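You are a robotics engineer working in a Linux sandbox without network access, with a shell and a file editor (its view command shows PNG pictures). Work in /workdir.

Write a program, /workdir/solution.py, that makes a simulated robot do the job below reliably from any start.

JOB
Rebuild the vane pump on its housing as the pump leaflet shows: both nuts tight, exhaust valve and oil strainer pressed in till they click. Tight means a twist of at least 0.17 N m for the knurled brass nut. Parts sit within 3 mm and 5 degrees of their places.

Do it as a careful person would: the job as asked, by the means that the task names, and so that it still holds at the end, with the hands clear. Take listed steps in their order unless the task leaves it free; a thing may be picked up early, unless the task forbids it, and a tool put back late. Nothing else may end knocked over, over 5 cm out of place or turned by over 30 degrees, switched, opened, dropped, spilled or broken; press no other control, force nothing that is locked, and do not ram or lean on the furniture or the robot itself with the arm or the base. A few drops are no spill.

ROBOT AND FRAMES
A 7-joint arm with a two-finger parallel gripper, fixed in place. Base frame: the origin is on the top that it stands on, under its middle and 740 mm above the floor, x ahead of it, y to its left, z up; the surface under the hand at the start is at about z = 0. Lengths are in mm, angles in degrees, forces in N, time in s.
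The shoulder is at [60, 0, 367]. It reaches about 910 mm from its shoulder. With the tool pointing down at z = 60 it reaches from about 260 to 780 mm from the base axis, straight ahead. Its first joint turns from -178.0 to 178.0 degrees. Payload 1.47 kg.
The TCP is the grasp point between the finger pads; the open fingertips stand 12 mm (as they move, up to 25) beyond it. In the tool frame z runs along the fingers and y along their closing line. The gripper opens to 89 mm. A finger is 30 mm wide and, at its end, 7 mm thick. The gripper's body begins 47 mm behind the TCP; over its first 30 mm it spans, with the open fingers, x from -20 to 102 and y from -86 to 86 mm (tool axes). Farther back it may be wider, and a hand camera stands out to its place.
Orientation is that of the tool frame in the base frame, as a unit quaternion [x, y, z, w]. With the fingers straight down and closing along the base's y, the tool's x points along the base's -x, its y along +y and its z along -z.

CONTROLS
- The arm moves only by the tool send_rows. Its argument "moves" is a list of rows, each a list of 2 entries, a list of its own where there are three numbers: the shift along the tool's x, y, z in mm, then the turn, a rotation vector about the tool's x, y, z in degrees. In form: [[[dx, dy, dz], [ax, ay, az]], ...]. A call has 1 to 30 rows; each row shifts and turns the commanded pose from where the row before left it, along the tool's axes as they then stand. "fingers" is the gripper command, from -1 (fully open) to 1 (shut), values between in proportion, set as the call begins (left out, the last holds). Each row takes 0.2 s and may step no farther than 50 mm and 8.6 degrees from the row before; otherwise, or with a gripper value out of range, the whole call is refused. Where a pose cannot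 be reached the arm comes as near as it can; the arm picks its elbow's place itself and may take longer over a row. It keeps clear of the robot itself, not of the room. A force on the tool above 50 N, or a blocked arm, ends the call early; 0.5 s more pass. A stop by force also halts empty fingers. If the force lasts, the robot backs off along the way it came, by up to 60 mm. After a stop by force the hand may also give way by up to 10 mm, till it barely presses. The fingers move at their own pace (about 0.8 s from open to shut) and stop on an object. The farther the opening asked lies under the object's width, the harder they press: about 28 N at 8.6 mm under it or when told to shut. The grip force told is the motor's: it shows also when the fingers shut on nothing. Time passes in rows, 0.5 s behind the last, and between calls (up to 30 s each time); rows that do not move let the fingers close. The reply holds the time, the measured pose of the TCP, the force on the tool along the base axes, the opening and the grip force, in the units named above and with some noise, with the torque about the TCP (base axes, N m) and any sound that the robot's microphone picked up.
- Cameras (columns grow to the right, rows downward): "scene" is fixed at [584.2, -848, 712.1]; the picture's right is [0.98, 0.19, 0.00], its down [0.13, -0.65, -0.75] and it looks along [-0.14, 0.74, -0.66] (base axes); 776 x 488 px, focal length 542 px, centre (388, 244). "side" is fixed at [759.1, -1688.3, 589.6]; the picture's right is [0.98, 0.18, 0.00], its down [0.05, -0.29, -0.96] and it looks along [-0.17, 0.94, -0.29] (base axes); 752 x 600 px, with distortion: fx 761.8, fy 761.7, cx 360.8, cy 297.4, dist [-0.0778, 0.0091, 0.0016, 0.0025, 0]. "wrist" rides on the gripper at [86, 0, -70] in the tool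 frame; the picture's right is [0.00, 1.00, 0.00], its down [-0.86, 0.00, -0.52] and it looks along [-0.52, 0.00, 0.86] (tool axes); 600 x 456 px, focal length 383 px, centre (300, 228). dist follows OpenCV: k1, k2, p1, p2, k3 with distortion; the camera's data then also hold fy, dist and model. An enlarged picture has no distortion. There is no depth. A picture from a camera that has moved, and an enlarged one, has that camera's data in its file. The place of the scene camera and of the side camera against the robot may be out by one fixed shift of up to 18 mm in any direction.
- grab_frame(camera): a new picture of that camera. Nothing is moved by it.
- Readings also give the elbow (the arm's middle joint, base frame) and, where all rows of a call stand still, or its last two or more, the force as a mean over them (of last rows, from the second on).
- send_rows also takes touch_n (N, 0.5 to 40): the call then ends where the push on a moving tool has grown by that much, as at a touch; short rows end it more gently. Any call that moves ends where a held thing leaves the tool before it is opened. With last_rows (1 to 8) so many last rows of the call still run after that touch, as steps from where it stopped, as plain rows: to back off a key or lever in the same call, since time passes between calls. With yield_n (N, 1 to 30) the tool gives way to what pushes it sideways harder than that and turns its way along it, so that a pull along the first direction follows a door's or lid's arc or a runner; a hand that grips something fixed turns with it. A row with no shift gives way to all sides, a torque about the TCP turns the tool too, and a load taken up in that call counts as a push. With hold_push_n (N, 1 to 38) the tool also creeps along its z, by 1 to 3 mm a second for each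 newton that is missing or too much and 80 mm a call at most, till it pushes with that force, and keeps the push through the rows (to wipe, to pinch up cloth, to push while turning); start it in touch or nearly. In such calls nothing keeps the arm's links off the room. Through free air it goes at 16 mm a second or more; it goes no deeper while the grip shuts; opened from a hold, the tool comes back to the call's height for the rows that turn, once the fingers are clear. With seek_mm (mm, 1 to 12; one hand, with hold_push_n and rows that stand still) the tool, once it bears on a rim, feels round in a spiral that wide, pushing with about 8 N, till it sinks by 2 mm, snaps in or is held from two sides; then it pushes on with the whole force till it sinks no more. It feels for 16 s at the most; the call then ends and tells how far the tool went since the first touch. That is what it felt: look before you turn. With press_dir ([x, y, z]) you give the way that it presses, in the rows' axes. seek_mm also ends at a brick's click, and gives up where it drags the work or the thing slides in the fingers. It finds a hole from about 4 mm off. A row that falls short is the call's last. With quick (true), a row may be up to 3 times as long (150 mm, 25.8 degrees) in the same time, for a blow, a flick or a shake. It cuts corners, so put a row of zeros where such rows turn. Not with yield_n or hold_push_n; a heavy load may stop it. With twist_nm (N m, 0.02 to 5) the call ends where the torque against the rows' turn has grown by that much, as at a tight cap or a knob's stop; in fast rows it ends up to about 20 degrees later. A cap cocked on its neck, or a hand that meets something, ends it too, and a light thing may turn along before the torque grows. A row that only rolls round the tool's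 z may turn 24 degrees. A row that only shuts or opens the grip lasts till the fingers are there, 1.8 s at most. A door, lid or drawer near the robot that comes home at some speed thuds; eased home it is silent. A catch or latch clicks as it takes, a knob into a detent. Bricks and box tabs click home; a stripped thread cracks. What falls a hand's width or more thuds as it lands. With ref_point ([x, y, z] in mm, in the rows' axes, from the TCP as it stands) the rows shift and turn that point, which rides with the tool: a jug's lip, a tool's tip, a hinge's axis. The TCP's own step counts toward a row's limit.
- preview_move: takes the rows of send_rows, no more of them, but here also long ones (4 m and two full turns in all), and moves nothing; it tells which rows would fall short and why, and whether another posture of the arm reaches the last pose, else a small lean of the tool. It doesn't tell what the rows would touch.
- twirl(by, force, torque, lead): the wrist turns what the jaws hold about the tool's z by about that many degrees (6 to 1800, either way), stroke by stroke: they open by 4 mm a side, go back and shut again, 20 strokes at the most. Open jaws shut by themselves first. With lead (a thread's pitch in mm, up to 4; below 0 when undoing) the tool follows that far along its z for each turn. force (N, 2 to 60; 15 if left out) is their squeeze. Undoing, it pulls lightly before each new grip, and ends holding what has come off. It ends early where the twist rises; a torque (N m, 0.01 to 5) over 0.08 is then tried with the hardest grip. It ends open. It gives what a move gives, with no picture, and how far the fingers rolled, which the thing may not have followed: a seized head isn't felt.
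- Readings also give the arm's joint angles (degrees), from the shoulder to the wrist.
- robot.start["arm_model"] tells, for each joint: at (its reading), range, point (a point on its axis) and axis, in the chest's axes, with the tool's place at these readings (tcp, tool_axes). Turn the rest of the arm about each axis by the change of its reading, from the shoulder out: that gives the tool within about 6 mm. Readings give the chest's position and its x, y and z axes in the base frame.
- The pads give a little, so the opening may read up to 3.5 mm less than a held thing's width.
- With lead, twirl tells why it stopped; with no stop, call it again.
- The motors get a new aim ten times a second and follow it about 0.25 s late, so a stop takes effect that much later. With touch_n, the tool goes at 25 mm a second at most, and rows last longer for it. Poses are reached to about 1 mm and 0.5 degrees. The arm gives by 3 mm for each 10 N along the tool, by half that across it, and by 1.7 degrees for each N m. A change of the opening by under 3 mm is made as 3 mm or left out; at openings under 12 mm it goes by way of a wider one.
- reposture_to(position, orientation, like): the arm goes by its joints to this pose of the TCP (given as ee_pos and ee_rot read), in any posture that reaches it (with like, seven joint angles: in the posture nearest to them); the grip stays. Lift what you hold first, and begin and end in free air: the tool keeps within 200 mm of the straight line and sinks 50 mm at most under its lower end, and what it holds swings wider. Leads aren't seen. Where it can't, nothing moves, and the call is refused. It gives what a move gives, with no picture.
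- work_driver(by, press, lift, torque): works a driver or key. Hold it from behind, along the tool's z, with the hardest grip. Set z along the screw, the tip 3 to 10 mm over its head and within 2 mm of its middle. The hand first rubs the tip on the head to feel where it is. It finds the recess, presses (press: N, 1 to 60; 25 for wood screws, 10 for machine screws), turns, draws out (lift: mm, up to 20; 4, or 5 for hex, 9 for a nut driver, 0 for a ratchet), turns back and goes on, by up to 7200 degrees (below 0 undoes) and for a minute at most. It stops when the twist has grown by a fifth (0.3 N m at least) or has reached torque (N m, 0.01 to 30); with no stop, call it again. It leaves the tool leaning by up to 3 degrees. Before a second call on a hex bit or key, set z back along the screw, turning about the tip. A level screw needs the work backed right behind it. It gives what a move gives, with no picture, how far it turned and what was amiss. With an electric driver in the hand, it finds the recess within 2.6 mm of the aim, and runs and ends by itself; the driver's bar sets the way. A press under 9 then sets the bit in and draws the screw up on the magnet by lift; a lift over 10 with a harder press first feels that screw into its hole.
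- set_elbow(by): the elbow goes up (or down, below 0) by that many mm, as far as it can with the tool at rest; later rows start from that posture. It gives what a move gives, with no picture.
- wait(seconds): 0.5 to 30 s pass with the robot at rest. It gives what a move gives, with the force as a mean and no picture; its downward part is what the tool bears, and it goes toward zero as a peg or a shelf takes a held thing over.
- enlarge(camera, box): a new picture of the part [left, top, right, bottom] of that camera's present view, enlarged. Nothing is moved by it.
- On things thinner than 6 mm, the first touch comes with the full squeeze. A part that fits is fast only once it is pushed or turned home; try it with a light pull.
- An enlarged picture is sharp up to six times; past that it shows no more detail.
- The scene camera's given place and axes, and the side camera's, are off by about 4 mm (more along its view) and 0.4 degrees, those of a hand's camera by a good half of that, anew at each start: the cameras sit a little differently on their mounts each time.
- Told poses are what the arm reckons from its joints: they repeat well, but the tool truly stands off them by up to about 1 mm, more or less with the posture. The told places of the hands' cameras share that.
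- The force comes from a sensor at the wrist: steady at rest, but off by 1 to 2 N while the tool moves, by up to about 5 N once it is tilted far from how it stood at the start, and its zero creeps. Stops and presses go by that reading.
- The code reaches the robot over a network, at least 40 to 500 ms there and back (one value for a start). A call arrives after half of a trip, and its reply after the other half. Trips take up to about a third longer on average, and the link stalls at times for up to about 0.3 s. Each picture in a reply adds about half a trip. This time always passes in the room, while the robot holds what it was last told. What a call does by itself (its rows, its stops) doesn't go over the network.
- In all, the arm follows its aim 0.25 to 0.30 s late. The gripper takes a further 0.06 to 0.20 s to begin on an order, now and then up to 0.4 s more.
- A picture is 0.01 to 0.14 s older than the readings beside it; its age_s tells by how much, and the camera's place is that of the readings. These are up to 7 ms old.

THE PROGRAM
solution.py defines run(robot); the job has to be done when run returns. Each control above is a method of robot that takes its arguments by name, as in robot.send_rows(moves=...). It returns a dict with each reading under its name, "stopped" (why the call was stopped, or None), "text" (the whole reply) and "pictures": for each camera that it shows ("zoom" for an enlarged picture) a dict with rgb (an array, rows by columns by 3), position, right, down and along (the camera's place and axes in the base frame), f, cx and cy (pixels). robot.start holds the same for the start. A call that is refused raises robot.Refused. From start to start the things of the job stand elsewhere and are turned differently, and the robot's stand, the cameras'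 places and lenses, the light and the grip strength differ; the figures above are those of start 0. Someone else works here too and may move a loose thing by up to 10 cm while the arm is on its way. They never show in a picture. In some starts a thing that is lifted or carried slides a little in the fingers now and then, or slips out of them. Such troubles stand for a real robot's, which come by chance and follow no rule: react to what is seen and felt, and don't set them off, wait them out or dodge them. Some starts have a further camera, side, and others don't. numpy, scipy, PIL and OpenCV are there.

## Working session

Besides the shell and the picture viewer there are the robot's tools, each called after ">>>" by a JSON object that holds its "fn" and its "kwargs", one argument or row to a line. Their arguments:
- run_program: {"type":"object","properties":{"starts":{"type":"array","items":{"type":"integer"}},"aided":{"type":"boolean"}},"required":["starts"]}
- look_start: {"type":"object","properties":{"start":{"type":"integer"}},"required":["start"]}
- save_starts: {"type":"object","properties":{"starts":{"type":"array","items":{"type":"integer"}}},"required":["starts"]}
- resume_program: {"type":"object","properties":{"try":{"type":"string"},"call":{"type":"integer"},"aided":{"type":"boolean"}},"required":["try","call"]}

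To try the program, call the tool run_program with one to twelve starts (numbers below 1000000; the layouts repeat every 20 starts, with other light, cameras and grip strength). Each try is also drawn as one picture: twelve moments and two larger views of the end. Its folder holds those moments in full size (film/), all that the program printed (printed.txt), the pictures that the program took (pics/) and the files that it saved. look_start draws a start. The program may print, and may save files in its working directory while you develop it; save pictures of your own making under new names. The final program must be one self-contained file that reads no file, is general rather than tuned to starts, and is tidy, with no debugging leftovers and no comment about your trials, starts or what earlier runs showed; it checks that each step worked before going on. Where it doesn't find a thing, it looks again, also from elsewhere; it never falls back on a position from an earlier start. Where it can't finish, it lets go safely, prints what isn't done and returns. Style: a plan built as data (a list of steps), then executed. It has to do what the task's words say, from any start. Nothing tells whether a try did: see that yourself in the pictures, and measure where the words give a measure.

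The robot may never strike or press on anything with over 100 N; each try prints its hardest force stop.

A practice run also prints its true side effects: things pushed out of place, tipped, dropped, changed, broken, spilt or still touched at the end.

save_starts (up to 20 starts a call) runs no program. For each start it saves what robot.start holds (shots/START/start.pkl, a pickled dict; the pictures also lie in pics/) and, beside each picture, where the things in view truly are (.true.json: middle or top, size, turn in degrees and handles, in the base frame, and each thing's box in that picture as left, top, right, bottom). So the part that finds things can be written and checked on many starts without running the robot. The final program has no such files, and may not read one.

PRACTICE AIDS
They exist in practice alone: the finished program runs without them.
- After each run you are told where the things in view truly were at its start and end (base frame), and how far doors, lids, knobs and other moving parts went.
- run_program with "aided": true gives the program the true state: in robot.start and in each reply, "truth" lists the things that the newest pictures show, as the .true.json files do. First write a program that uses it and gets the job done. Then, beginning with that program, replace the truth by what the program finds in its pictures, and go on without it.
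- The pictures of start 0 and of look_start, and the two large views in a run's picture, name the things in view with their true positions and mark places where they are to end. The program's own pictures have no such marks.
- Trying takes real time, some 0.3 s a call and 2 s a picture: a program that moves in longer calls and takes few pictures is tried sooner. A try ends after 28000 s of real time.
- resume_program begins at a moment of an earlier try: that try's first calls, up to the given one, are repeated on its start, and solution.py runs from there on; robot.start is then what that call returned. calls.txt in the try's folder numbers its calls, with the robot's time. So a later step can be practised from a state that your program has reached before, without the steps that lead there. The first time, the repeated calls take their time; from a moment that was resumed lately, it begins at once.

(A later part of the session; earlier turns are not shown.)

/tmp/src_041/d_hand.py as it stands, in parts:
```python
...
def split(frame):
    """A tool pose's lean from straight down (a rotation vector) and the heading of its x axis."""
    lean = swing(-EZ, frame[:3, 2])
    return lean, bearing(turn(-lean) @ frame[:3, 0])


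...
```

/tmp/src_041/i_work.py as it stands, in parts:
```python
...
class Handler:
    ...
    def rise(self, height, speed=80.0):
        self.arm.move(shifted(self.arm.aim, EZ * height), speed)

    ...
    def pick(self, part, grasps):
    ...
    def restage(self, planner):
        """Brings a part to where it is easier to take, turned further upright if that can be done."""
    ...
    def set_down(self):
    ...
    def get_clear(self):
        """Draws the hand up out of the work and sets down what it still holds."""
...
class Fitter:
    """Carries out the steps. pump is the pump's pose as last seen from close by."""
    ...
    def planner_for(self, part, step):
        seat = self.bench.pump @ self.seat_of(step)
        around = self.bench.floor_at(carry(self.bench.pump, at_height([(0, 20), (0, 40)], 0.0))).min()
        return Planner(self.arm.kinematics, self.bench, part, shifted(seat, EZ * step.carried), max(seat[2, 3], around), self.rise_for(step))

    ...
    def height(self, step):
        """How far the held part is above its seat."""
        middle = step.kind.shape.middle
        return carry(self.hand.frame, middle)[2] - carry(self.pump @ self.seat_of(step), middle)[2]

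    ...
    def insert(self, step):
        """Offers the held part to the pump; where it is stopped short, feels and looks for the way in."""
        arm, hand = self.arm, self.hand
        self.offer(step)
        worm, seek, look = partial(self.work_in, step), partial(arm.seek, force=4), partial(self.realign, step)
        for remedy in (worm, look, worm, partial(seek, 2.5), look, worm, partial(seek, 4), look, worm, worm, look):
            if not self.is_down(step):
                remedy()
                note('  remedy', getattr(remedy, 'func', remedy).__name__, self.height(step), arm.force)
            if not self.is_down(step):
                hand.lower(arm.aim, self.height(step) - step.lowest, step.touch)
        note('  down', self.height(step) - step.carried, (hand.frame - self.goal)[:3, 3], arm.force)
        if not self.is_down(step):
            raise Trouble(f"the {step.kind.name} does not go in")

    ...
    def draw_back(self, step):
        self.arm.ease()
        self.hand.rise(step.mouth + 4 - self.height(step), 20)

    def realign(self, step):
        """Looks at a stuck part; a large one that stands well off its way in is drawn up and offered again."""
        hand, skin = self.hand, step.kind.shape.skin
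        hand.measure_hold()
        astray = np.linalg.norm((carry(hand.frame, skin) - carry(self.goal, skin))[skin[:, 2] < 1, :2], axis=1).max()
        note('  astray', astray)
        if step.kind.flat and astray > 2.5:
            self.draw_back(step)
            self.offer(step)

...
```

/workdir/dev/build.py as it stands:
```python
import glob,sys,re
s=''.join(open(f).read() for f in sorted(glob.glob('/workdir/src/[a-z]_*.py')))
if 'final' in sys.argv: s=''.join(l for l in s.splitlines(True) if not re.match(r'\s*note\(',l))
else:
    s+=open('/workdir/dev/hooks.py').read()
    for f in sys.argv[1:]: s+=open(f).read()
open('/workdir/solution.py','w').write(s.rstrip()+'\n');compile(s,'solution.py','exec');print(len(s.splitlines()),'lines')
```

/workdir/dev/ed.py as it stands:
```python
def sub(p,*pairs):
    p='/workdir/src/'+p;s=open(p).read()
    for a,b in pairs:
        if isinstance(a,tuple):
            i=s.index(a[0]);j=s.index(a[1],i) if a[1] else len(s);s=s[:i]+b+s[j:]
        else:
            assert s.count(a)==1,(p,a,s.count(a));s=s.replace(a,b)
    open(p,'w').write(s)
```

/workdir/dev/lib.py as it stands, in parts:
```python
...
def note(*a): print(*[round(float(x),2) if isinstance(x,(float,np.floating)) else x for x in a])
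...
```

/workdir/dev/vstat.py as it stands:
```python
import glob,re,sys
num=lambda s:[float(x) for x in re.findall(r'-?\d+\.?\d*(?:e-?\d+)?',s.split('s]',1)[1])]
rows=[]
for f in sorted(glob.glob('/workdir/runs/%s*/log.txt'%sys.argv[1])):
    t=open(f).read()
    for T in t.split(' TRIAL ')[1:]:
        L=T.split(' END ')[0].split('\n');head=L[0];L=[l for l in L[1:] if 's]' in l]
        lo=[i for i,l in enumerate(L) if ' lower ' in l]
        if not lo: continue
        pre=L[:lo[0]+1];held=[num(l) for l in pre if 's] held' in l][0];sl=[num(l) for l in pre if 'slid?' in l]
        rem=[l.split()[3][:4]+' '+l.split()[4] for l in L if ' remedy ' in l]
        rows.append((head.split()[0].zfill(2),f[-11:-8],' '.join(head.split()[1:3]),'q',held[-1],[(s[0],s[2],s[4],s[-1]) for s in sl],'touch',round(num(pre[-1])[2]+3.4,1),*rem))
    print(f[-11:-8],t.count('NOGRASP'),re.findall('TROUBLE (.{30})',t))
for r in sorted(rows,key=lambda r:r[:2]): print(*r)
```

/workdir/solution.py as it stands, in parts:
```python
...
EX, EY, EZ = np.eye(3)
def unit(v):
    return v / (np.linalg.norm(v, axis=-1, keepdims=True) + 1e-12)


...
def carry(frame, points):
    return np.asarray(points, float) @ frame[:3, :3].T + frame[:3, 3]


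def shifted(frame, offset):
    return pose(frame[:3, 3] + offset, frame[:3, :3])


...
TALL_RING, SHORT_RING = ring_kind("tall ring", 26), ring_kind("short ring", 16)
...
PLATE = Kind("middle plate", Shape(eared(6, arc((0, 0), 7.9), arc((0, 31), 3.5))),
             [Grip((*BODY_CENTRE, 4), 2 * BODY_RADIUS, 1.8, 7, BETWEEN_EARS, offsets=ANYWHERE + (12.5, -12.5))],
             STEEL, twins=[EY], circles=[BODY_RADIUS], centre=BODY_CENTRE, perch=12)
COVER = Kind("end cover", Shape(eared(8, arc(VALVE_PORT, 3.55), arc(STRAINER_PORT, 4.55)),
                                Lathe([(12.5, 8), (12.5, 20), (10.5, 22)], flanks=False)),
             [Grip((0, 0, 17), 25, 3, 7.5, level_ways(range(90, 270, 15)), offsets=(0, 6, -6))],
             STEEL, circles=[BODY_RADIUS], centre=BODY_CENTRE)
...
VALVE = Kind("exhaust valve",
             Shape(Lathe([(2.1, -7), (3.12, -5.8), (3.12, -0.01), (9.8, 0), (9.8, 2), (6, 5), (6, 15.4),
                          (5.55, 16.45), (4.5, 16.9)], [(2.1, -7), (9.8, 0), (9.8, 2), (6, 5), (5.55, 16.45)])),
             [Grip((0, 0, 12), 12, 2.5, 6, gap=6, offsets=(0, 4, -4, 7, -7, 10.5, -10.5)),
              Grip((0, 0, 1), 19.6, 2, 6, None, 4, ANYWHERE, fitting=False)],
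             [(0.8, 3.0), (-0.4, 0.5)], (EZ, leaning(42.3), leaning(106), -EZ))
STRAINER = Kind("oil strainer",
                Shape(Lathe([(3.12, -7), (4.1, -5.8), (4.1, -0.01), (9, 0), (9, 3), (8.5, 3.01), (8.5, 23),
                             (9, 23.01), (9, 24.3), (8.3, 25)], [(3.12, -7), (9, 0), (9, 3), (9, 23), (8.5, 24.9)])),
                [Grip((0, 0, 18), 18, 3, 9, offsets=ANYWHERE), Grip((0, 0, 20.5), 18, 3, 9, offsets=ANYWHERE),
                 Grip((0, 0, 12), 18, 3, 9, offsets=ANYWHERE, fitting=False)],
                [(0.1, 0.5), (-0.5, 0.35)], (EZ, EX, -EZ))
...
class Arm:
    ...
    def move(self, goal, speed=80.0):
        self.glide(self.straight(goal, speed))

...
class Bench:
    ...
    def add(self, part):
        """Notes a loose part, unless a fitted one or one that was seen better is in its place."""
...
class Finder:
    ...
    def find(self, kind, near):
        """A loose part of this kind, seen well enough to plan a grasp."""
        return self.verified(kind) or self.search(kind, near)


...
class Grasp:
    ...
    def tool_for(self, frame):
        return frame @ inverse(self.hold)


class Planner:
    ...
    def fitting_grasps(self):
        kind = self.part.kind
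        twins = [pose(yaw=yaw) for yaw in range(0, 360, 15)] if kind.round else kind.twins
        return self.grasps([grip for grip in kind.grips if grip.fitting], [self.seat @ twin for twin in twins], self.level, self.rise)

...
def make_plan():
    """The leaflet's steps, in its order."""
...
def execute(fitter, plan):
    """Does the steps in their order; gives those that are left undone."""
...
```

```bash
cd /workdir; python3 - <<'E'
exec(open('/workdir/dev/ed.py').read())
sub('i_work.py',
("""        worm, seek, look = partial(self.work_in, step), partial(arm.seek, force=4), partial(self.realign, step)
        for remedy in (worm, look, worm, partial(seek, 2.5), look, worm, partial(seek, 4), look, worm, worm, look):
""",
"""        worm, look = partial(self.work_in, step), partial(self.realign, step)
        if step.kind.stemmed:
            searches = [partial(self.hop, step, aside) for aside in (0, 1.8, -1.8)]
        else:
            searches = [partial(arm.seek, width, force=4) for width in (2.5, 4)]
        for remedy in (worm, look, worm, *(act for search in searches for act in (search, look, worm)), worm, look):
"""),
("""    def realign(self, step):
""",
"""    def hop(self, step, aside):
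        \"\"\"Lifts a stuck plug, which dragging would tip over, and aims it anew, that far aside the way it can tilt in the grip.\"\"\"
        self.draw_back(step)
        across = unit(np.cross(self.arm.aim[:3, 1], EZ))
        self.arm.move(shifted(self.hand.grasp.tool_for(self.goal), aside * across + EZ * (step.mouth + 3 - step.carried)), 20)

    def realign(self, step):
"""))
E
cat > dev/valvetest2.py <<'E'
_mp=Fitter.measure_pump;BIAS=[np.zeros(2)]
def _mp2(self,view):
    _mp(self,view)
    y=unit(self.arm.aim[:3,1]*(1,1,0));x=np.cross(y,EZ)
    self.pump=shifted(self.pump,x*BIAS[0][0]+y*BIAS[0][1])
Fitter.measure_pump=_mp2
def _run(robot):
    full=make_plan();plan=[s for s in full if s.kind in (TALL_RING,PLATE,SHORT_RING,COVER,STRAINER,VALVE)]
    f=Fitter(robot,[s.kind for s in full])
    if execute(f,plan[:-2]): return
    h=f.hand;step=plan[-1];f.finder.fallen.add(VALVE)
    for b in TRIALS:
        try:
            h.get_clear();f.pump=f.bench.pump
            part=f.finder.find(VALVE,h.spot)
            for _ in range(3):
                if part.rest==1 and np.linalg.norm((part.frame-f.pump)[:2,3])>70: break
                h.restage(f.planner_for(part,step));part=f.finder.find(VALVE,h.spot)
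            gs=f.planner_for(part,step).fitting_grasps()
            if not gs: note('NOGRASP',b);h.restage(f.planner_for(part,step));continue
            h.pick(part,gs);lying=h.taken_at@h.grasp.hold
            note('TRIAL','%+.1f,%+.1f'%b,np.degrees(np.arctan2(-h.grasp.hold[0,2],-h.grasp.hold[2,2])),carry(h.grasp.hold,h.grasp.grip.point))
            BIAS[0]=np.array(b)
            try: f.insert(step)
            finally: BIAS[0]=np.zeros(2);note('END',f.height(step) if h.grasp else 0)
            f.draw_back(step);h.rise(25);h.grasp.goal=lying;h.set_down()
        except (Trouble,robot.Refused) as t: note('TROUBLE',t)
    with suppress(Trouble): h.get_clear()
TRIALS=((2,0),(-2,0),(0,1.3),(0,-1.3),(2.8,0),(-2.8,0),(1.4,1),(-1.4,-1))
E
grep -n "stemmed" src/*.py | head; python3 dev/build.py dev/valvetest2.py && python3 -c "import ast;ast.parse(open('solution.py').read())"
```

```text
src/c_parts.py:89:        self.crown, self.stemmed = crown or shape, bool(shape.skin[:, 2].min() < 0)
src/h_grasp.py:130:        for rest, drop, place in product(range(kind.stemmed, self.part.rest), (0.0, 4.5), places):
src/i_work.py:176:                  if kind.flat or kind.stemmed]
src/i_work.py:396:        if step.kind.stemmed:
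2636 lines
```

>>> {"fn": "run_program", "kwargs": {
  "starts": [149,145,139,146,131,136]
}}

```text
start 149: the program ran to its end; ended at 1672 s after 1045 calls; force stops 0; side effects: none; picture: runs/043_start149/film.png
truly, at the start (base frame, mm): orange shaft seal middle [518.0, -245.0, 23.0], turned -43.0 degrees; tall slotted rotor middle [277.0, 128.0, 13.0], turned -137.0 degrees; tall stator ring middle [226.0, -38.0, 13.0], turned -36.0 degrees; tall brown vane middle [547.0, -193.0, 25.0], turned 47.0 degrees; tall brown vane middle [576.0, -220.0, 25.0], turned 47.0 degrees; short slotted rotor middle [370.0, 242.0, 8.0], turned 95.0 degrees; short stator ring middle [449.0, 59.0, 8.0], turned 0.0 degrees; short green vane middle [497.0, -40.0, 8.0], turned -48.0 degrees; short green vane middle [763.0, -129.0, 8.0], turned 177.0 degrees; flat middle plate middle [731.0, -226.0, 15.0], turned -56.0 degrees; black end cover middle [621.0, -82.0, 11.0], turned -38.0 degrees; small steel washer middle [570.0, -293.0, 21.0], turned -43.0 degrees; small steel washer middle [614.0, -334.0, 21.0], turned -43.0 degrees; knurled brass nut middle [303.0, -132.0, 8.0], turned -23.0 degrees; knurled brass nut middle [567.0, 24.0, 8.0], turned 126.0 degrees; red exhaust valve middle [388.0, -295.0, 8.0], turned -26.0 degrees
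truly, at the end (base frame, mm): orange shaft seal middle [518.0, -245.0, 23.0], turned -43.0 degrees; tall slotted rotor middle [277.0, 128.0, 13.0], turned -137.0 degrees; tall stator ring middle [434.0, -75.0, 47.0], turned -45.0 degrees; tall brown vane middle [547.0, -193.0, 25.0], turned 47.0 degrees; tall brown vane middle [576.0, -220.0, 25.0], turned 47.0 degrees; short slotted rotor middle [370.0, 242.0, 8.0], turned 95.0 degrees; short stator ring middle [434.0, -76.0, 74.0], turned -46.0 degrees; short green vane middle [497.0, -40.0, 8.0], turned -48.0 degrees; short green vane middle [763.0, -129.0, 8.0], turned 177.0 degrees; flat middle plate middle [434.0, -76.0, 63.0], turned -45.0 degrees; black end cover middle [434.0, -75.0, 93.0], turned -44.0 degrees; small steel washer middle [570.0, -293.0, 21.0], turned -43.0 degrees; small steel washer middle [614.0, -334.0, 21.0], turned -43.0 degrees; knurled brass nut middle [303.0, -132.0, 8.0], turned -23.0 degrees; knurled brass nut middle [567.0, 24.0, 8.0], turned 126.0 degrees; red exhaust valve middle [403.0, -248.0, 12.0], turned -9.0 degrees

start 145: the program ran to its end; ended at 1312 s after 758 calls; force stops 0; side effects: none; picture: runs/043_start145/film.png
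truly, at the start (base frame, mm): orange shaft seal middle [489.0, -218.0, 23.0], turned -48.0 degrees; tall slotted rotor middle [223.0, 220.0, 13.0], turned -134.0 degrees; tall stator ring middle [223.0, -2.0, 13.0], turned -157.0 degrees; tall brown vane middle [522.0, -168.0, 25.0], turned 42.0 degrees; tall brown vane middle [549.0, -198.0, 25.0], turned 42.0 degrees; short slotted rotor middle [299.0, -144.0, 8.0], turned -116.0 degrees; short stator ring middle [385.0, 70.0, 8.0], turned 38.0 degrees; short green vane middle [509.0, 25.0, 8.0], turned -69.0 degrees; short green vane middle [414.0, -9.0, 16.0], turned 114.0 degrees; flat middle plate middle [735.0, -220.0, 15.0], turned -45.0 degrees; black end cover middle [627.0, -127.0, 11.0], turned -49.0 degrees; small steel washer middle [537.0, -270.0, 21.0], turned -48.0 degrees; small steel washer middle [577.0, -314.0, 21.0], turned -48.0 degrees; knurled brass nut middle [440.0, -296.0, 8.0], turned -53.0 degrees; knurled brass nut middle [521.0, -33.0, 8.0], turned -62.0 degrees; red exhaust valve middle [845.0, -71.0, 8.0], turned -179.0 degrees
truly, at the end (base frame, mm): orange shaft seal middle [489.0, -218.0, 23.0], turned -48.0 degrees; tall slotted rotor middle [223.0, 220.0, 13.0], turned -134.0 degrees; tall stator ring middle [434.0, -75.0, 47.0], turned -45.0 degrees; tall brown vane middle [522.0, -168.0, 25.0], turned 42.0 degrees; tall brown vane middle [549.0, -198.0, 25.0], turned 42.0 degrees; short slotted rotor middle [299.0, -144.0, 8.0], turned -116.0 degrees; short stator ring middle [434.0, -75.0, 74.0], turned -45.0 degrees; short green vane middle [509.0, 25.0, 8.0], turned -69.0 degrees; flat middle plate middle [435.0, -75.0, 63.0], turned -45.0 degrees; black end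 cover middle [434.0, -76.0, 93.0], turned -45.0 degrees; small steel washer middle [537.0, -270.0, 21.0], turned -48.0 degrees; small steel washer middle [577.0, -314.0, 21.0], turned -48.0 degrees; knurled brass nut middle [440.0, -296.0, 8.0], turned -53.0 degrees; knurled brass nut middle [521.0, -33.0, 8.0], turned -62.0 degrees; red exhaust valve middle [608.0, -80.0, 12.0], turned 120.0 degrees; white oil strainer middle [758.0, -347.0, 9.0], turned 108.0 degrees
Trying again: the tall ring has left the fingers.

start 139: the program ran to its end; ended at 1816 s after 1094 calls; force stops 0; side effects: none; picture: runs/043_start139/film.png
truly, at the start (base frame, mm): orange shaft seal middle [185.0, -415.0, 23.0], turned -90.0 degrees; tall slotted rotor middle [104.0, -253.0, 13.0], turned 170.0 degrees; tall stator ring middle [202.0, -18.0, 13.0], turned 93.0 degrees; tall brown vane middle [242.0, -400.0, 25.0], turned 0.0 degrees; tall brown vane middle [243.0, -440.0, 25.0], turned 0.0 degrees; short slotted rotor middle [341.0, 91.0, 8.0], turned 110.0 degrees; short stator ring middle [361.0, -74.0, 8.0], turned 34.0 degrees; short green vane middle [287.0, -170.0, 8.0], turned -26.0 degrees; short green vane middle [147.0, -313.0, 8.0], turned -42.0 degrees; flat middle plate middle [375.0, -608.0, 15.0], turned -83.0 degrees; black end cover middle [351.0, -417.0, 11.0], turned -76.0 degrees; small steel washer middle [185.0, -485.0, 21.0], turned -90.0 degrees; small steel washer middle [185.0, -545.0, 21.0], turned -90.0 degrees; knurled brass nut middle [386.0, -304.0, 8.0], turned -177.0 degrees; knurled brass nut middle [171.0, -204.0, 8.0], turned -50.0 degrees; red exhaust valve middle [488.0, -488.0, 9.0], turned 73.0 degrees
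truly, at the end (base frame, mm): orange shaft seal middle [185.0, -415.0, 23.0], turned -90.0 degrees; tall slotted rotor middle [104.0, -253.0, 13.0], turned 170.0 degrees; tall stator ring middle [254.0, -260.0, 47.0], turned -90.0 degrees; tall brown vane middle [242.0, -400.0, 25.0], turned 0.0 degrees; tall brown vane middle [243.0, -440.0, 25.0], turned 0.0 degrees; short slotted rotor middle [341.0, 91.0, 8.0], turned 110.0 degrees; short stator ring middle [254.0, -260.0, 74.0], turned -90.0 degrees; short green vane middle [147.0, -313.0, 8.0], turned -42.0 degrees; flat middle plate middle [254.0, -260.0, 63.0], turned -90.0 degrees; black end cover middle [254.0, -260.0, 93.0], turned -89.0 degrees; small steel washer middle [185.0, -485.0, 21.0], turned -90.0 degrees; small steel washer middle [185.0, -545.0, 21.0], turned -90.0 degrees; knurled brass nut middle [386.0, -304.0, 8.0], turned -177.0 degrees; knurled brass nut middle [171.0, -204.0, 8.0], turned -50.0 degrees; red exhaust valve middle [358.0, -404.0, 12.0], turned -71.0 degrees; white oil strainer middle [38.0, -467.0, 9.0], turned 12.0 degrees

start 146: the program ran to its end; ended at 1936 s after 1061 calls; force stops 0; side effects: none; picture: runs/043_start146/film.png
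truly, at the start (base frame, mm): orange shaft seal middle [442.0, 197.0, 23.0], turned 0.0 degrees; tall slotted rotor middle [58.0, 336.0, 13.0], turned -6.0 degrees; tall stator ring middle [183.0, 155.0, 13.0], turned -104.0 degrees; tall brown vane middle [428.0, 255.0, 25.0], turned 90.0 degrees; tall brown vane middle [468.0, 255.0, 25.0], turned 90.0 degrees; short slotted rotor middle [52.0, 253.0, 8.0], turned 134.0 degrees; short stator ring middle [173.0, 336.0, 8.0], turned 91.0 degrees; short green vane middle [315.0, 366.0, 8.0], turned -112.0 degrees; short green vane middle [336.0, 120.0, 8.0], turned 158.0 degrees; flat middle plate middle [636.0, 441.0, 15.0], turned -8.0 degrees; black end cover middle [482.0, 344.0, 11.0], turned 4.0 degrees; small steel washer middle [512.0, 197.0, 21.0], turned 0.0 degrees; small steel washer middle [572.0, 196.0, 21.0], turned 0.0 degrees; knurled brass nut middle [399.0, 100.0, 8.0], turned -58.0 degrees; knurled brass nut middle [383.0, 364.0, 8.0], turned 38.0 degrees; red exhaust valve middle [579.0, 130.0, 8.0], turned -73.0 degrees
truly, at the end (base frame, mm): orange shaft seal middle [442.0, 197.0, 23.0], turned 0.0 degrees; tall slotted rotor middle [58.0, 336.0, 13.0], turned -6.0 degrees; tall stator ring middle [311.0, 253.0, 47.0], turned 0.0 degrees; tall brown vane middle [428.0, 255.0, 25.0], turned 90.0 degrees; tall brown vane middle [468.0, 255.0, 25.0], turned 90.0 degrees; short slotted rotor middle [52.0, 253.0, 8.0], turned 134.0 degrees; short stator ring middle [310.0, 253.0, 74.0], turned -1.0 degrees; short green vane middle [315.0, 366.0, 8.0], turned -112.0 degrees; short green vane middle [336.0, 120.0, 8.0], turned 158.0 degrees; flat middle plate middle [310.0, 253.0, 63.0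], turned 0.0 degrees; black end cover middle [310.0, 253.0, 93.0], turned 0.0 degrees; small steel washer middle [512.0, 197.0, 21.0], turned 0.0 degrees; small steel washer middle [572.0, 196.0, 21.0], turned 0.0 degrees; knurled brass nut middle [399.0, 100.0, 8.0], turned -58.0 degrees; knurled brass nut middle [383.0, 364.0, 8.0], turned 38.0 degrees; red exhaust valve middle [578.0, 86.0, 12.0], turned -159.0 degrees

start 131: the program ran to its end; ended at 1746 s after 1136 calls; force stops 0; side effects: none; picture: runs/043_start131/film.png
truly, at the start (base frame, mm): orange shaft seal middle [556.0, 197.0, 23.0], turned 0.0 degrees; tall slotted rotor middle [179.0, 161.0, 13.0], turned 16.0 degrees; tall stator ring middle [338.0, 106.0, 13.0], turned -94.0 degrees; tall brown vane middle [541.0, 255.0, 25.0], turned 90.0 degrees; tall brown vane middle [581.0, 255.0, 25.0], turned 90.0 degrees; short slotted rotor middle [72.0, 299.0, 8.0], turned 180.0 degrees; short stator ring middle [336.0, 363.0, 8.0], turned 36.0 degrees; short green vane middle [473.0, 102.0, 8.0], turned -53.0 degrees; short green vane middle [664.0, 123.0, 8.0], turned -87.0 degrees; flat middle plate middle [712.0, 390.0, 15.0], turned 15.0 degrees; black end cover middle [558.0, 376.0, 11.0], turned -3.0 degrees; small steel washer middle [626.0, 197.0, 21.0], turned 0.0 degrees; small steel washer middle [686.0, 197.0, 21.0], turned 0.0 degrees; knurled brass nut middle [181.0, 264.0, 8.0], turned 58.0 degrees; knurled brass nut middle [460.0, 371.0, 8.0], turned 75.0 degrees; red exhaust valve middle [517.0, 104.0, 9.0], turned 133.0 degrees
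truly, at the end (base frame, mm): orange shaft seal middle [556.0, 197.0, 23.0], turned 0.0 degrees; tall slotted rotor middle [179.0, 161.0, 13.0], turned 16.0 degrees; tall stator ring middle [410.0, 254.0, 47.0], turned 0.0 degrees; tall brown vane middle [541.0, 255.0, 25.0], turned 90.0 degrees; tall brown vane middle [581.0, 255.0, 25.0], turned 90.0 degrees; short slotted rotor middle [72.0, 299.0, 8.0], turned 180.0 degrees; short stator ring middle [410.0, 254.0, 74.0], turned -1.0 degrees; short green vane middle [473.0, 102.0, 8.0], turned -53.0 degrees; short green vane middle [664.0, 123.0, 8.0], turned -87.0 degrees; flat middle plate middle [410.0, 253.0, 63.0], turned -1.0 degrees; black end cover middle [409.0, 254.0, 93.0], turned 1.0 degrees; small steel washer middle [626.0, 197.0, 21.0], turned 0.0 degrees; small steel washer middle [686.0, 197.0, 21.0], turned 0.0 degrees; knurled brass nut middle [181.0, 264.0, 8.0], turned 58.0 degrees; knurled brass nut middle [460.0, 371.0, 8.0], turned 75.0 degrees; red exhaust valve middle [564.0, 96.0, 12.0], turned -62.0 degrees

start 136: the program ran to its end; ended at 1634 s after 936 calls; force stops 0; side effects: none; picture: runs/043_start136/film.png
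truly, at the start (base frame, mm): orange shaft seal middle [509.0, -233.0, 23.0], turned -44.0 degrees; tall slotted rotor middle [169.0, 107.0, 13.0], turned -124.0 degrees; tall stator ring middle [240.0, 7.0, 13.0], turned 141.0 degrees; tall brown vane middle [539.0, -181.0, 25.0], turned 46.0 degrees; tall brown vane middle [568.0, -209.0, 25.0], turned 46.0 degrees; short slotted rotor middle [346.0, 335.0, 8.0], turned 12.0 degrees; short stator ring middle [319.0, 122.0, 8.0], turned 128.0 degrees; short green vane middle [551.0, -43.0, 8.0], turned -47.0 degrees; short green vane middle [493.0, -327.0, 8.0], turned -75.0 degrees; flat middle plate middle [772.0, -225.0, 15.0], turned -49.0 degrees; black end cover middle [634.0, -115.0, 11.0], turned -37.0 degrees; small steel washer middle [560.0, -282.0, 21.0], turned -44.0 degrees; small steel washer middle [603.0, -323.0, 21.0], turned -44.0 degrees; knurled brass nut middle [350.0, 7.0, 8.0], turned 137.0 degrees; knurled brass nut middle [563.0, 6.0, 8.0], turned -147.0 degrees; red exhaust valve middle [304.0, -170.0, 9.0], turned -148.0 degrees
truly, at the end (base frame, mm): orange shaft seal middle [509.0, -233.0, 23.0], turned -44.0 degrees; tall slotted rotor middle [169.0, 107.0, 13.0], turned -124.0 degrees; tall stator ring middle [435.0, -75.0, 47.0], turned -45.0 degrees; tall brown vane middle [539.0, -181.0, 25.0], turned 46.0 degrees; tall brown vane middle [568.0, -209.0, 25.0], turned 46.0 degrees; short slotted rotor middle [346.0, 335.0, 8.0], turned 12.0 degrees; short stator ring middle [434.0, -75.0, 74.0], turned -45.0 degrees; short green vane middle [551.0, -43.0, 8.0], turned -47.0 degrees; short green vane middle [493.0, -327.0, 8.0], turned -75.0 degrees; flat middle plate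 middle [435.0, -76.0, 63.0], turned -45.0 degrees; black end cover middle [434.0, -75.0, 93.0], turned -44.0 degrees; small steel washer middle [560.0, -282.0, 21.0], turned -44.0 degrees; small steel washer middle [603.0, -323.0, 21.0], turned -44.0 degrees; knurled brass nut middle [350.0, 7.0, 8.0], turned 137.0 degrees; knurled brass nut middle [563.0, 6.0, 8.0], turned -147.0 degrees; red exhaust valve middle [390.0, -247.0, 12.0], turned 67.0 degrees
```

```bash
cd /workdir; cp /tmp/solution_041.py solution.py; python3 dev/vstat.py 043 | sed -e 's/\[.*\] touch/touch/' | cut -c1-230
```

```text
131 0 ['the exhaust valve does not go ', 'the exhaust valve does not go ', 'the exhaust valve does not go ', 'the exhaust valve does not go ', 'the exhaust valve does not go ']
136 0 ['the exhaust valve does not go ', 'the exhaust valve is not where', 'the exhaust valve does not go ', 'the exhaust valve does not go ', 'the exhaust valve does not go ']
139 0 ['the exhaust valve does not go ', 'the exhaust valve does not go ', 'the exhaust valve does not go ', 'the exhaust valve does not go ']
145 0 ['the tall ring has left the fin', 'the exhaust valve does not go ', 'the fingers did not close on t', 'the exhaust valve has left the', 'the exhaust valve does not go ', 'the exhaust valve does not go ']
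146 0 ['the exhaust valve does not go ', 'the exhaust valve is not where', 'the exhaust valve does not go ', 'the exhaust valve does not go ', 'the exhaust valve does not go ']
149 0 ['the exhaust valve does not go ', 'the exhaust valve does not go ', 'the exhaust valve does not go ', 'the exhaust valve does not go ']
+0.0,+1.3 131 -0.0 touch 6.5 work 4.5
+0.0,+1.3 136 -0.0 touch 7.0 work 5.41
+0.0,+1.3 139 -0.0 touch 6.5 work 4.77
+0.0,+1.3 145 -10.3 touch 6.0 work 4.02
+0.0,+1.3 146 -10.3 touch 7.3 work 7.12 real 7.09 work 7.4 hop 9.6 real 7.2 work 7.2 hop 9.9 real 7.24 work 7.15 hop 9.65 real 7.19 work 6.99 work 7.0 real 7.22
+0.0,+1.3 149 -0.0 touch 6.8 work 5.15
+0.0,-1.3 131 -0.0 touch 7.0 work 7.22 real 7.21 work 7.41 hop 10.12 real 7.43 work 7.03 hop 10.13 real 7.34 work 7.24 hop 9.95 real 7.28 work 7.19 work 7.19 real 7.26
+0.0,-1.3 139 -0.0 touch 6.2 work 6.36 real 6.54 work 6.44 hop 9.84 real 6.77 work 6.87 hop 10.13 real 6.71 work 6.62 hop 10.12 real 6.69 work 6.79 work 6.8 real 6.76
+0.0,-1.3 146 -0.0 touch 6.7 work 5.03
+0.0,-1.3 149 -0.0 touch 6.5 work 6.51 real 6.64 work 6.64 hop 9.54 real 6.53 work 6.73 hop 9.53 real 6.6 work 6.6 hop 9.9 real 6.72 work 6.72 work 6.83 real 6.89
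+1.4,+1.0 131 -0.0 touch 7.8 work 6.01
+1.4,+1.0 136 -0.0 touch 6.8 work 5.19
+1.4,+1.0 139 -0.0 touch 7.1 work 5.26
+1.4,+1.0 145 -0.0 touch 6.1 work 4.44
+1.4,+1.0 146 -0.0 touch 7.1 work 5.52
+1.4,+1.0 149 -0.0 touch 6.7 work 5.12
+2.0,+0.0 131 -10.3 touch 6.4 work 4.73
+2.0,+0.0 136 -10.3 touch 7.6 work 6.02 real 6.96 work 4.67
+2.0,+0.0 139 2.3 touch 6.9 work 5.34
+2.0,+0.0 145 10.3 touch 7.1 work 6.75 real 6.87 work 7.09 hop 10.09 real 6.98 work 7.08 hop 10.28 real 7.06 work 7.06 hop 10.06 real 6.87 work 7.08 work 7.0 real 7.02
+2.0,+0.0 146 -18.3 touch 6.8 work 6.88 real 6.99 work 6.91 hop 9.91 real 6.89 work 6.9 hop 9.8 real 6.92 work 6.94 hop 9.94 real 6.69 work 6.71 work 6.72 real 6.69
+2.0,+0.0 149 2.3 touch 7.1 work 5.4
+2.8,+0.0 131 -0.0 touch 6.7 work 6.5 real 6.55 work 6.36 hop 10.16 real 6.54 work 6.55 hop 9.44 real 6.47 work 6.47 hop 9.57 real 6.45 work 6.45 work 6.46 real 6.49
+2.8,+0.0 136 -10.3 touch 8.2 work 8.43 real 8.62 work 8.57 hop 10.27 real 8.61 work 8.53 hop 10.53 real 8.74 work 8.63 hop 10.47 real 8.88 work 8.75 work 8.88 real 9.03
+2.8,+0.0 139 -0.0 touch 6.4 work 4.71
+2.8,+0.0 145 -10.3 touch 6.9 work 5.3
+2.8,+0.0 146 -0.0 touch 7.4 work 6.88 real 6.71 work 6.71 hop 10.11 real 7.03 work 7.04 hop 9.74 real 6.84 work 6.85 hop 9.94 real 6.96 work 6.87 work 6.79 real 6.78
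+2.8,+0.0 149 -0.0 touch 6.6 work 4.91
-1.4,-1.0 131 -0.0 touch 6.8 work 7.03 real 7.15 work 7.05 hop 9.86 real 7.01 work 7.21 hop 10.21 real 7.25 work 7.16 hop 9.65 real 7.24 work 7.15 work 7.06 real 7.14
-1.4,-1.0 136 -0.0 touch 7.4 work 7.61 real 7.69 work 7.79 hop 9.89 real 7.71 work 7.71 hop 9.61 real 7.76 work 7.66 hop 9.95 real 7.75 work 7.55 work 7.56 real 7.64
-1.4,-1.0 139 -0.0 touch 6.3 work 6.63 real 6.56 work 6.46 hop 10.53 real 6.47 work 6.37 hop 10.27 real 6.7 work 6.6 hop 10.4 real 6.41 work 6.31 work 6.42 real 6.53
-1.4,-1.0 145 -0.0 touch 6.6 work 6.94 real 6.86 work 6.77 hop 9.93 real 6.68 work 6.69 hop 9.68 real 6.6 work 6.7 hop 9.21 real 6.76 work 6.96 work 6.77 real 6.82
-1.4,-1.0 146 -0.0 touch 7.1 work 5.63
-1.4,-1.0 149 -0.0 touch 6.5 work 6.46 real 6.45 work 6.46 hop 9.86 real 6.5 work 6.51 hop 9.91 real 6.33 work 6.44 hop 9.74 real 6.34 work 6.34 work 6.45 real 6.48
-2.0,+0.0 131 -10.3 touch 7.4 work 7.13 real 7.38 work 7.41 hop 9.91 real 8.03 work 7.47 hop 10.36 real 7.7 work 7.44 hop 9.84 real 7.86 work 7.58 work 7.7 real 7.85
-2.0,+0.0 136 -10.3 touch 8.3 work 8.34 real 8.64 work 8.39 hop 10.5 real 8.53 work 8.65 hop 9.75 real 8.66 work 8.73 hop 10.25 real 8.76 work 8.99 work 8.89 real 8.89
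-2.0,+0.0 139 2.3 touch 6.5 work 6.48 real 6.8 work 6.51 hop 10.33 real 6.53 work 6.33 hop 10.43 real 6.28 work 6.49 hop 9.28 real 6.54 work 6.34 work 6.35 real 6.36
-2.0,+0.0 149 2.3 touch 7.0 work 6.9 real 6.9 work 6.91 hop 9.81 real 7.05 work 7.06 hop 9.95 real 6.88 work 6.98 hop 10.28 real 7.01 work 7.01 work 7.12 real 7.11
-2.8,+0.0 131 -0.0 touch 7.7 work 7.47 real 7.49 work 7.6 hop 10.0 real 7.59 work 7.6 hop 10.29 real 7.67 work 7.68 hop 9.57 real 7.5 work 7.6 work 7.71 real 7.7
-2.8,+0.0 136 -0.0 touch 7.5 work 7.37 real 7.49 work 7.5 hop 10.5 real 7.66 work 7.67 hop 9.56 real 7.61 work 7.32 hop 9.82 real 7.41 work 7.42 work 7.42 real 7.48
-2.8,+0.0 139 -0.0 touch 6.4 work 6.63 real 6.97 work 6.77 hop 9.53 real 6.9 work 6.5 hop 9.5 real 6.66 work 6.56 hop 9.26 real 6.61 work 6.32 work 6.52 real 6.56
-2.8,+0.0 145 -10.3 touch 6.5 work 6.39 real 7.28 work 7.63 hop 9.99 real 7.55 work 7.58 hop 10.2 real 7.48 work 7.21 hop 9.91 real 7.33 work 7.37 work 7.32 real 7.25
-2.8,+0.0 146 -0.0 touch 7.1 work 6.77 real 6.91 work 6.81 hop 9.61 real 6.93 work 6.84 hop 9.83 real 6.88 work 6.78 hop 9.78 real 7.16 work 7.17 work 6.97 real 7.1
-2.8,+0.0 149 -0.0 touch 6.4 work 6.48 real 6.65 work 6.55 hop 9.65 real 6.56 work 6.66 hop 9.77 real 6.55 work 6.55 hop 9.55 real 7.31 work 6.31 work 6.42 real 6.5
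```

```bash
cd /workdir; python3 - <<'E'
t=open('runs/043_start149/log.txt').read()
T=[x for x in t.split(' TRIAL ')[1:] if x.startswith('-2.0,+0.0')][0].split(' END ')[0]
L=T.split('\n')
out=[]
for i,l in enumerate(L):
    if 'worm' in l and i+1<len(L) and 'worm' in L[i+1] and 'worm' in L[i-1]: continue
    out.append(l[:170])
print('\n'.join(out))
E
```

```text
-2.0,+0.0 2.3 [ 0.23  0.   19.6 ]
[178 346s] straighten [ 77.  -14.9 -87.2 146.6 -21.5  36.6  96.9] 35.75
[179 348s]    -> [  3.   -1.  -11.  147.3   3.7  34.3  78.2] [-0.09 -0.37  0.11]
[180 348s] held [-0.42 -0.   -0.  ] [-0. -0.  0.] 0.63
[180 348s]   slid? [-0.35  0.03  0.12] [ 0.   -3.76  0.02] 0.81
[180 348s] pump [-0.12  0.18  0.28] -0.03 0.77
[182 353s]   lower [ 0.45 -0.73  3.6 ] [ 0.  -0.1  0.5] True
[183 354s]     worm [0.1 0.  0. ] [-0.46  0.52 -1.  ] [-0.8  0.   2.9]
[190 361s]     worm [ 0.7  0.1 -0.1] [-2.55  1.   -6.95] [-1.9  0.  14.8]
[190 361s]   remedy work_in 6.9 [-1.9  0.  14.8]
[192 362s] held [-0.04  0.04 -0.08] [-0.  0. -0.] 0.93
[192 362s]   astray 1.77
[192 362s]   remedy realign 6.9 [-0.1  0.3  0.7]
[194 365s]     worm [0.1 0.  0. ] [-3.28  0.94 -1.  ] [-0.6  0.2  3. ]
[201 372s]     worm [1.5 0.7 0. ] [-5.73  1.45 -6.53] [-1.5  0.4 14.5]
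[201 372s]   remedy work_in 6.91 [-1.5  0.4 14.5]
[204 376s]   remedy hop 9.81 [0. 0. 0.]
[206 378s] held [-0.    0.01 -0.06] [-0.  0. -0.] 0.93
[206 378s]   astray 5.52
[206 378s]   remedy realign 7.05 [-0.1  0.3  0.8]
[208 380s]     worm [0.1 0.  0. ] [-3.84  0.42 -1.  ] [-0.6  0.2  3.1]
[215 388s]     worm [1.1 0.2 0. ] [-5.75  1.01 -7.03] [-1.9  0.4 14.9]
[215 388s]   remedy work_in 7.06 [-1.9  0.4 14.9]
[218 391s]   remedy hop 9.95 [0. 0. 0.]
[220 393s] held [-0.   -0.01 -0.05] [-0.  0. -0.] 0.88
[220 393s]   astray 5.83
[220 393s]   remedy realign 6.88 [-0.1  0.2  0.2]
[222 396s]     worm [ 0.   0.  -0.1] [-4.53  0.9  -1.  ] [-0.9  0.1  2.7]
[229 403s]     worm [0.6 0.5 0. ] [-7.04  1.1  -7.3 ] [-1.8 -0.1 14.4]
[229 403s]   remedy work_in 6.98 [-1.8 -0.1 14.4]
[232 407s]   remedy hop 10.28 [0. 0. 0.]
[234 408s] held [ 0.03  0.   -0.04] [0. 0. 0.] 0.89
[234 408s]   astray 7.67
[234 408s]   remedy realign 7.01 [-0.1  0.2  0.2]
[236 411s]     worm [0.1 0.  0. ] [-5.47  0.6  -1.  ] [-1.   0.2  2.9]
[243 418s]     worm [1.1 0.4 0. ] [-7.82  0.95 -7.23] [-1.9  0.2 14.5]
[243 418s]   remedy work_in 7.01 [-1.9  0.2 14.5]
[245 420s]     worm [ 0.3  0.  -0.2] [-8.93  0.57 -1.  ] [-1.3  0.2  2.9]
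[252 428s]     worm [1.4 0.4 0.1] [-11.57   0.86  -6.58] [-2.   0.3 14.6]
[252 428s]   remedy work_in 7.12 [-2.   0.3 14.6]
[254 429s] held [ 0.01 -0.01 -0.04] [-0.  0. -0.] 0.88
[254 429s]   astray 9.74
[254 429s]   remedy realign 7.11 [-0.9  0.1  0.9]
[255 431s]   down 2.51 [ 9.96 -1.83  2.51] [0.  0.1 0.5]
[255 431s]
```

```bash
cd /workdir; ls runs/043_start149 | head; python3 - <<'E'
import re
t=open('runs/043_start149/rcalls.txt').read()
print(len(t)); 
i=[m.start() for m in re.finditer(r"(?m)^\[?19[0-4]\b",t)]
print(i[:6])
print(t[i[0]:i[0]+4200] if i else t[:1500])
E
```

```text
calls.txt
film
film.png
log.txt
pics
printed.txt
rcalls.txt
solution.py
start.pkl
states.pkl
164872
[29652, 29829, 30045, 30107, 30323]
190 send_rows {'rows': 2, 'sum': [0.0, 0.4, 0.5, 0.0, 0.0, 0.0]} [433.9, -47.9, 128.8] [-1.8, 0.3, 14.6] [-0.07, 0.1, 0.0] 11.5 26.0 [4.0, 6.2, -10.5, 149.2, -1.2, 23.8, 84.0] 
191 send_rows {'touch_n': 3.5, 'rows': 5, 'sum': [-0.1, 0.0, 3.5, 0.0, 0.0, 0.0]} [433.9, -47.9, 128.7] [0.0, 0.6, 0.5] [-0.09, 0.04, 0.0] 11.5 26.3 [4.0, 6.2, -10.6, 149.2, -1.2, 23.8, 84.0] stopped in row 3: TOUCH
192 enlarge {'camera': 'wrist', 'box': [190, 214, 410, 380]} 
193 send_rows {'touch_n': 3.5, 'rows': 5, 'sum': [-0.1, 0.0, 3.5, 0.0, 0.0, 0.0]} [434.0, -47.9, 128.7] [0.4, 0.5, 0.6] [-0.09, 0.09, 0.0] 11.5 25.9 [4.0, 6.2, -10.6, 149.2, -1.2, 23.8, 84.0] stopped in row 2: TOUCH
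194 send_rows {'rows': 2, 'sum': [-0.1, -0.1, 1.0, 0.0, 0.0, 0.0]} [434.1, -47.9, 128.7] [-0.5, 0.5, 2.8] [-0.07, 0.07, 0.0] 11.5 26.4 [4.0, 6.2, -10.6, 149.1, -1.2, 23.8, 84.0] 
195 send_rows {'rows': 2, 'sum': [-0.1, 0.1, 1.0, 0.0, 0.0, 0.0]} [434.2, -47.7, 128.9] [-1.3, 0.8, 5.1] [-0.09, 0.12, 0.0] 11.5 25.9 [4.0, 6.2, -10.5, 149.1, -1.1, 23.8, 83.9] 
196 send_rows {'rows': 2, 'sum': [-0.1, 0.3, 1.0, 0.0, 0.0, 0.0]} [434.3, -47.7, 128.9] [-1.3, 1.1, 6.8] [-0.07, 0.07, 0.0] 11.5 26.0 [4.0, 6.2, -10.5, 149.2, -1.1, 23.6, 83.9] 
197 send_rows {'rows': 2, 'sum': [-0.2, 0.3, 1.0, 0.0, 0.0, 0.0]} [434.5, -47.7, 128.9] [-2.0, 1.1, 9.2] [-0.05, 0.14, 0.0] 11.5 26.1 [4.0, 6.2, -10.5, 149.1, -1.0, 23.7, 83.8] 
198 send_rows {'rows': 2, 'sum': [-0.2, 0.5, 1.0, 0.0, 0.0, 0.0]} [434.6, -47.6, 128.9] [-1.5, 0.1, 10.5] [-0.11, 0.1, 0.0] 11.5 26.9 [4.1, 6.2, -10.6, 149.3, -1.3, 23.4, 84.1] 
199 send_rows {'rows': 2, 'sum': [0.0, 0.4, 1.0, 0.0, 0.0, 0.0]} [435.1, -47.4, 128.7] [-2.1, 0.3, 12.9] [-0.1, 0.13, 0.0] 11.5 26.1 [4.1, 6.2, -10.6, 149.2, -1.2, 23.4, 84.1] 
200 send_rows {'rows': 2, 'sum': [-0.0, 0.5, 0.5, 0.0, 0.0, 0.0]} [435.4, -47.3, 128.7] [-1.7, 0.5, 14.6] [-0.07, 0.12, 0.0] 11.5 25.9 [4.1, 6.2, -10.5, 149.3, -1.2, 23.2, 84.0] 
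201 send_rows {'rows': 2, 'sum': [-0.0, 0.4, 0.0, 0.0, 0.0, 0.0]} [435.5, -47.2, 128.7] [-1.4, 0.7, 14.3] [-0.08, 0.11, 0.0] 11.5 26.1 [4.1, 6.2, -10.5, 149.3, -1.1, 23.1, 84.0] 
202 send_rows {'touch_n': 3.5, 'rows': 5, 'sum': [-0.1, 0.0, 3.5, 0.0, 0.0, 0.0]} [435.6, -47.2, 128.6] [0.1, 0.5, -0.2] [-0.09, 0.02, 0.0] 11.5 26.1 [4.1, 6.2, -10.5, 149.4, -1.1, 23.0, 84.0] stopped in row 4: TOUCH
203 send_rows {'rows': 4, 'sum': [0.1, 0.0, -4.2, 0.0, 0.0, 0.0]} [435.6, -47.2, 132.9] [0.1, 0.2, -0.1] [-0.04, 0.01, 0.0] 11.5 25.6 [4.1, 5.4, -10.6, 149.4, -1.4, 23.8, 84.2] 
204 send_rows {'rows': 3, 'sum': [0.6, -1.9, 1.1, -0.4, -0.1, 0.0]} [437.5, -47.7, 131.6] [0.0, 0.4, -0.3] [-0.07, 0.0, 0.0] 11.5 26.6 [4.2, 6.1, -10.6, 148.5, -1.4, 24.4, 84.2] 
205 send_rows {'touch_n': 3.5, 'rows': 8, 'sum': [-0.2, 0.0, 6.4, 0.0, 0.0, 0.0]} [437.7, -47.8, 128.8] [-0.1, 0.7, 0.5] [-0.11, 0.01, 0.0] 11.5 25.6 [4.1, 6.7, -10.5, 148.5, -1.2, 23.9, 84.1] stopped in row 6: TOUCH
206 enlarge {'camera': 'wrist', 'box': [191, 214, 410, 381]} 
207 send_rows {'touch_n': 3.5, 'rows': 5, 'sum': [-0.1, 0.0, 3.7, 0.0, 0.0, 0.0]} [437.9, -47.8, 128.8] [0.2, 0.7, 0.2] [-0.11, 0.01, 0.0] 11.5 26.3 [4.1, 6.7, -10.6, 148.5, -1.2, 23.8, 84.1] stopped in row 3: TOUCH
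208 send_rows {'rows': 2, 'sum': [-0.1, -0.0, 1.0, 0.0, 0.0, 0.0]} [438.0, -47.8, 128.8] [-0.6, 0.6, 2.8] [-0.09, 0.06, 0.0] 11.5 26.5 [4.1, 6.7, -10.5, 148.4, -1.2, 23.9, 84.1] 
209 send_rows {'rows': 2, 'sum': [-0.1, 0.1, 1.0, 0.0, 0.0, 0.0]} [438.0, -47.9, 128.8] [-0.4, 1.2, 4.3] [-0.11, 0.01, 0.0] 11.5 25.5 [4.1, 6.7, -10.5, 148.6, -1.1, 23.7, 84.0] 
210 send_rows {'rows': 2, 'sum': [-0.2, 0.1, 1.0, 0.0, 0.0, 0.0]} [438.1, -47.9, 128.8] [-1.2, 1.2, 6.7] [-0.1, 0.05, 0.0] 11.5 26.1 [4.1, 6.7, -10.5, 148.5, -1.1, 23.7, 84.0] 
211 send_rows {'rows': 2, 'sum': [-0.2, 0.3, 1.0, 0.0, 0.0, 0.0]} [438.5, -47.8, 128.8] [-1.8, 0.0, 9.0] [-0.15, 0.08, 0.0] 11.5 26.0 [4.2, 6.8, -10.6, 148.5, -1.3, 23.6, 84.3] 
212 send_rows {'rows': 2, 'sum': [0.1, 0.4, 1.0, 0.0, 0.0, 0.0]} [438.7, -47.8, 128.8] [-1.6, 1.8, 10.6] [-0.09, 0.09, 0.0] 11.5 26.1 [4.1, 6.8, -10.5, 148.6, -1.0, 23.5, 83.9] 
213 send_rows {'rows': 2, 'sum': [-0.3, 0.4, 1.0, 0.0, 0.0, 0.0]} [438.9, -47.7, 128.8] [-2.3, 0.2, 13.1] [-0.1, 0.12, 0.0] 11.5 26.3 [4.2, 6.8,
```

```bash
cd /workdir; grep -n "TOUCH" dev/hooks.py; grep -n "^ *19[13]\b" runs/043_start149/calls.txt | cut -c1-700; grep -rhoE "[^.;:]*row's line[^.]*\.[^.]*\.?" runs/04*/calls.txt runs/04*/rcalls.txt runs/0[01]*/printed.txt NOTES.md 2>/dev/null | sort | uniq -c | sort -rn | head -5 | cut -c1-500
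```

```text
27:            extra=' | '.join(extra).replace("the force on the tool changed by as much as was asked; the commanded pose now lies on the row's line, as far along as the tool got",'TOUCH')
29:            if extra and not extra.endswith('TOUCH') and not (name=='preview_move' and 'would fall' not in extra): note('  >',name,extra[:260])
191:191 362.3 s send_rows
193:193 363.6 s send_rows
```

```bash
cd /workdir; cat dev/hooks.py; cut -d']' -f6- runs/043_start1*/rcalls.txt | sed -E 's/[0-9]+(\.[0-9]+)?/N/g' | sort | uniq -c | sort -rn | head -8 | cut -c1-400
```

```text
# ======== DEV HOOKS
import time as _time, pickle as _pickle, traceback as _tb
np.set_printoptions(precision=2,suppress=True,linewidth=220)
_log=open('log.txt','w');_calls=open('rcalls.txt','w');_S=dict(n=0,t0=_time.time(),t=0,views=[])
def note(*a):
    if a and isinstance(a[-1],Fitter):
        f=a[-1];b=f.bench;a=a[:-1]
        _S.setdefault('states',{})[_S['n']]=dict(aim=f.arm.aim,error=f.eyes.wrist.error.copy(),serror=f.eyes.scene.error.copy(),wb=f.eyes.wrist.bench,sb=f.eyes.scene.bench,pump=b.pump,tray=b.tray,leaflet=b.leaflet,fence=vars(b.fence),posts=b.posts,bias=f.arm.bias,promise=np.float16(f.finder.promise),
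            loose=[(p.kind.name,p.frame,p.quality,getattr(p.view,'call',None),p.sure) for p in b.loose],fitted=[(p.kind.name,p.frame,p.quality) for p in b.fitted])
        _pickle.dump(_S['states'],open('states.pkl','wb'))
    print(f"[{_S['n']} {_S['t']:.0f}s]",*[round(float(x),2) if isinstance(x,(float,np.floating)) else x for x in a],file=_log,flush=True)
class _Spy:
    def __init__(s,r): s._r=r;s.start=r.start;s.Refused=r.Refused
    def __getattr__(s,name):
        def call(**k):
            _S['n']+=1
            kk={a:b for a,b in k.items() if a!='moves'}
            if 'moves' in k: kk['rows']=len(k['moves']);kk['sum']=np.sum(k['moves'],0).round(1).ravel().tolist()
            try: r=getattr(s._r,name)(**k)
            except s._r.Refused as e:
                print(_S['n'],name,kk,'REFUSED',e,file=_calls,flush=True);note('REFUSED',name,e);raise
            _S['t']=r.get('time_s',_S['t'])
            if r.get('truth'): _S['truth']=r['truth']
            skip=('stops so far','hardest press','taken','time_s','ee_','wrist_force','moment','opening','grasp_force','joint','elbow','chest','mean force')
            extra=[l for l in r['text'].split('\n') if not l.startswith(skip) and 'cx and cy' not in l]
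            extra=' | '.join(extra).replace("the force on the tool changed by as much as was asked; the commanded pose now lies on the row's line, as far along as the tool got",'TOUCH')
            print(_S['n'],name,kk,*[r[x] for x in('ee_pos','wrist_force','moment','opening','grasp_force','joint angles') if x in r],extra,file=_calls,flush=True)
            if extra and not extra.endswith('TOUCH') and not (name=='preview_move' and 'would fall' not in extra): note('  >',name,extra[:260])
            return r
        return call
_snap=Eyes.snap
def _snap2(self,point,radius):
    v=_snap(self,point,radius);v.call=_S['n'];_S['views'].append(dict(call=_S['n'],tool=self.arm.tool,opening=self.arm.opening,point=point,radius=radius,error=self.wrist.error.copy(),bench=self.wrist.bench,told=v.told,f=v.focal,c=v.centre,
        pump=self.bench.pump,tray=self.bench.tray,leaflet=self.bench.leaflet,loose=[(p.kind.name,p.frame) for p in self.bench.loose],fitted=[(p.kind.name,p.frame) for p in self.bench.fitted]))
    _pickle.dump(_S['views'],open('views.pkl','wb'));return v
Eyes.snap=_snap2
_run=run
def run(robot):
    if 'arm_model' in robot.start and not _S.get('resume'): _pickle.dump(robot.start,open('start.pkl','wb'))
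    try: _run(_Spy(robot))
    except BaseException as e: note(_tb.format_exc());print("CRASH",repr(e)[:150])
    finally: note('real',round(_time.time()-_S['t0']),'cpu',round(_time.process_time()),'pics',len(_S['views']))
   3598  
   1692 
    545  stopped in row N: TOUCH
    136 N grab_frame {'camera': 'scene'} 
      3  [N, N, N] N N [-N, N, -N, N, N, N, N] 
      3  [N, -N, -N] N N [-N, N, N, N, N, N, N] 
      3  [-N, -N, N] N N [N, N, N, N, N, N, N] 
      2  [N, N, N] N N [-N, -N, -N, N, -N, N, N] 
```

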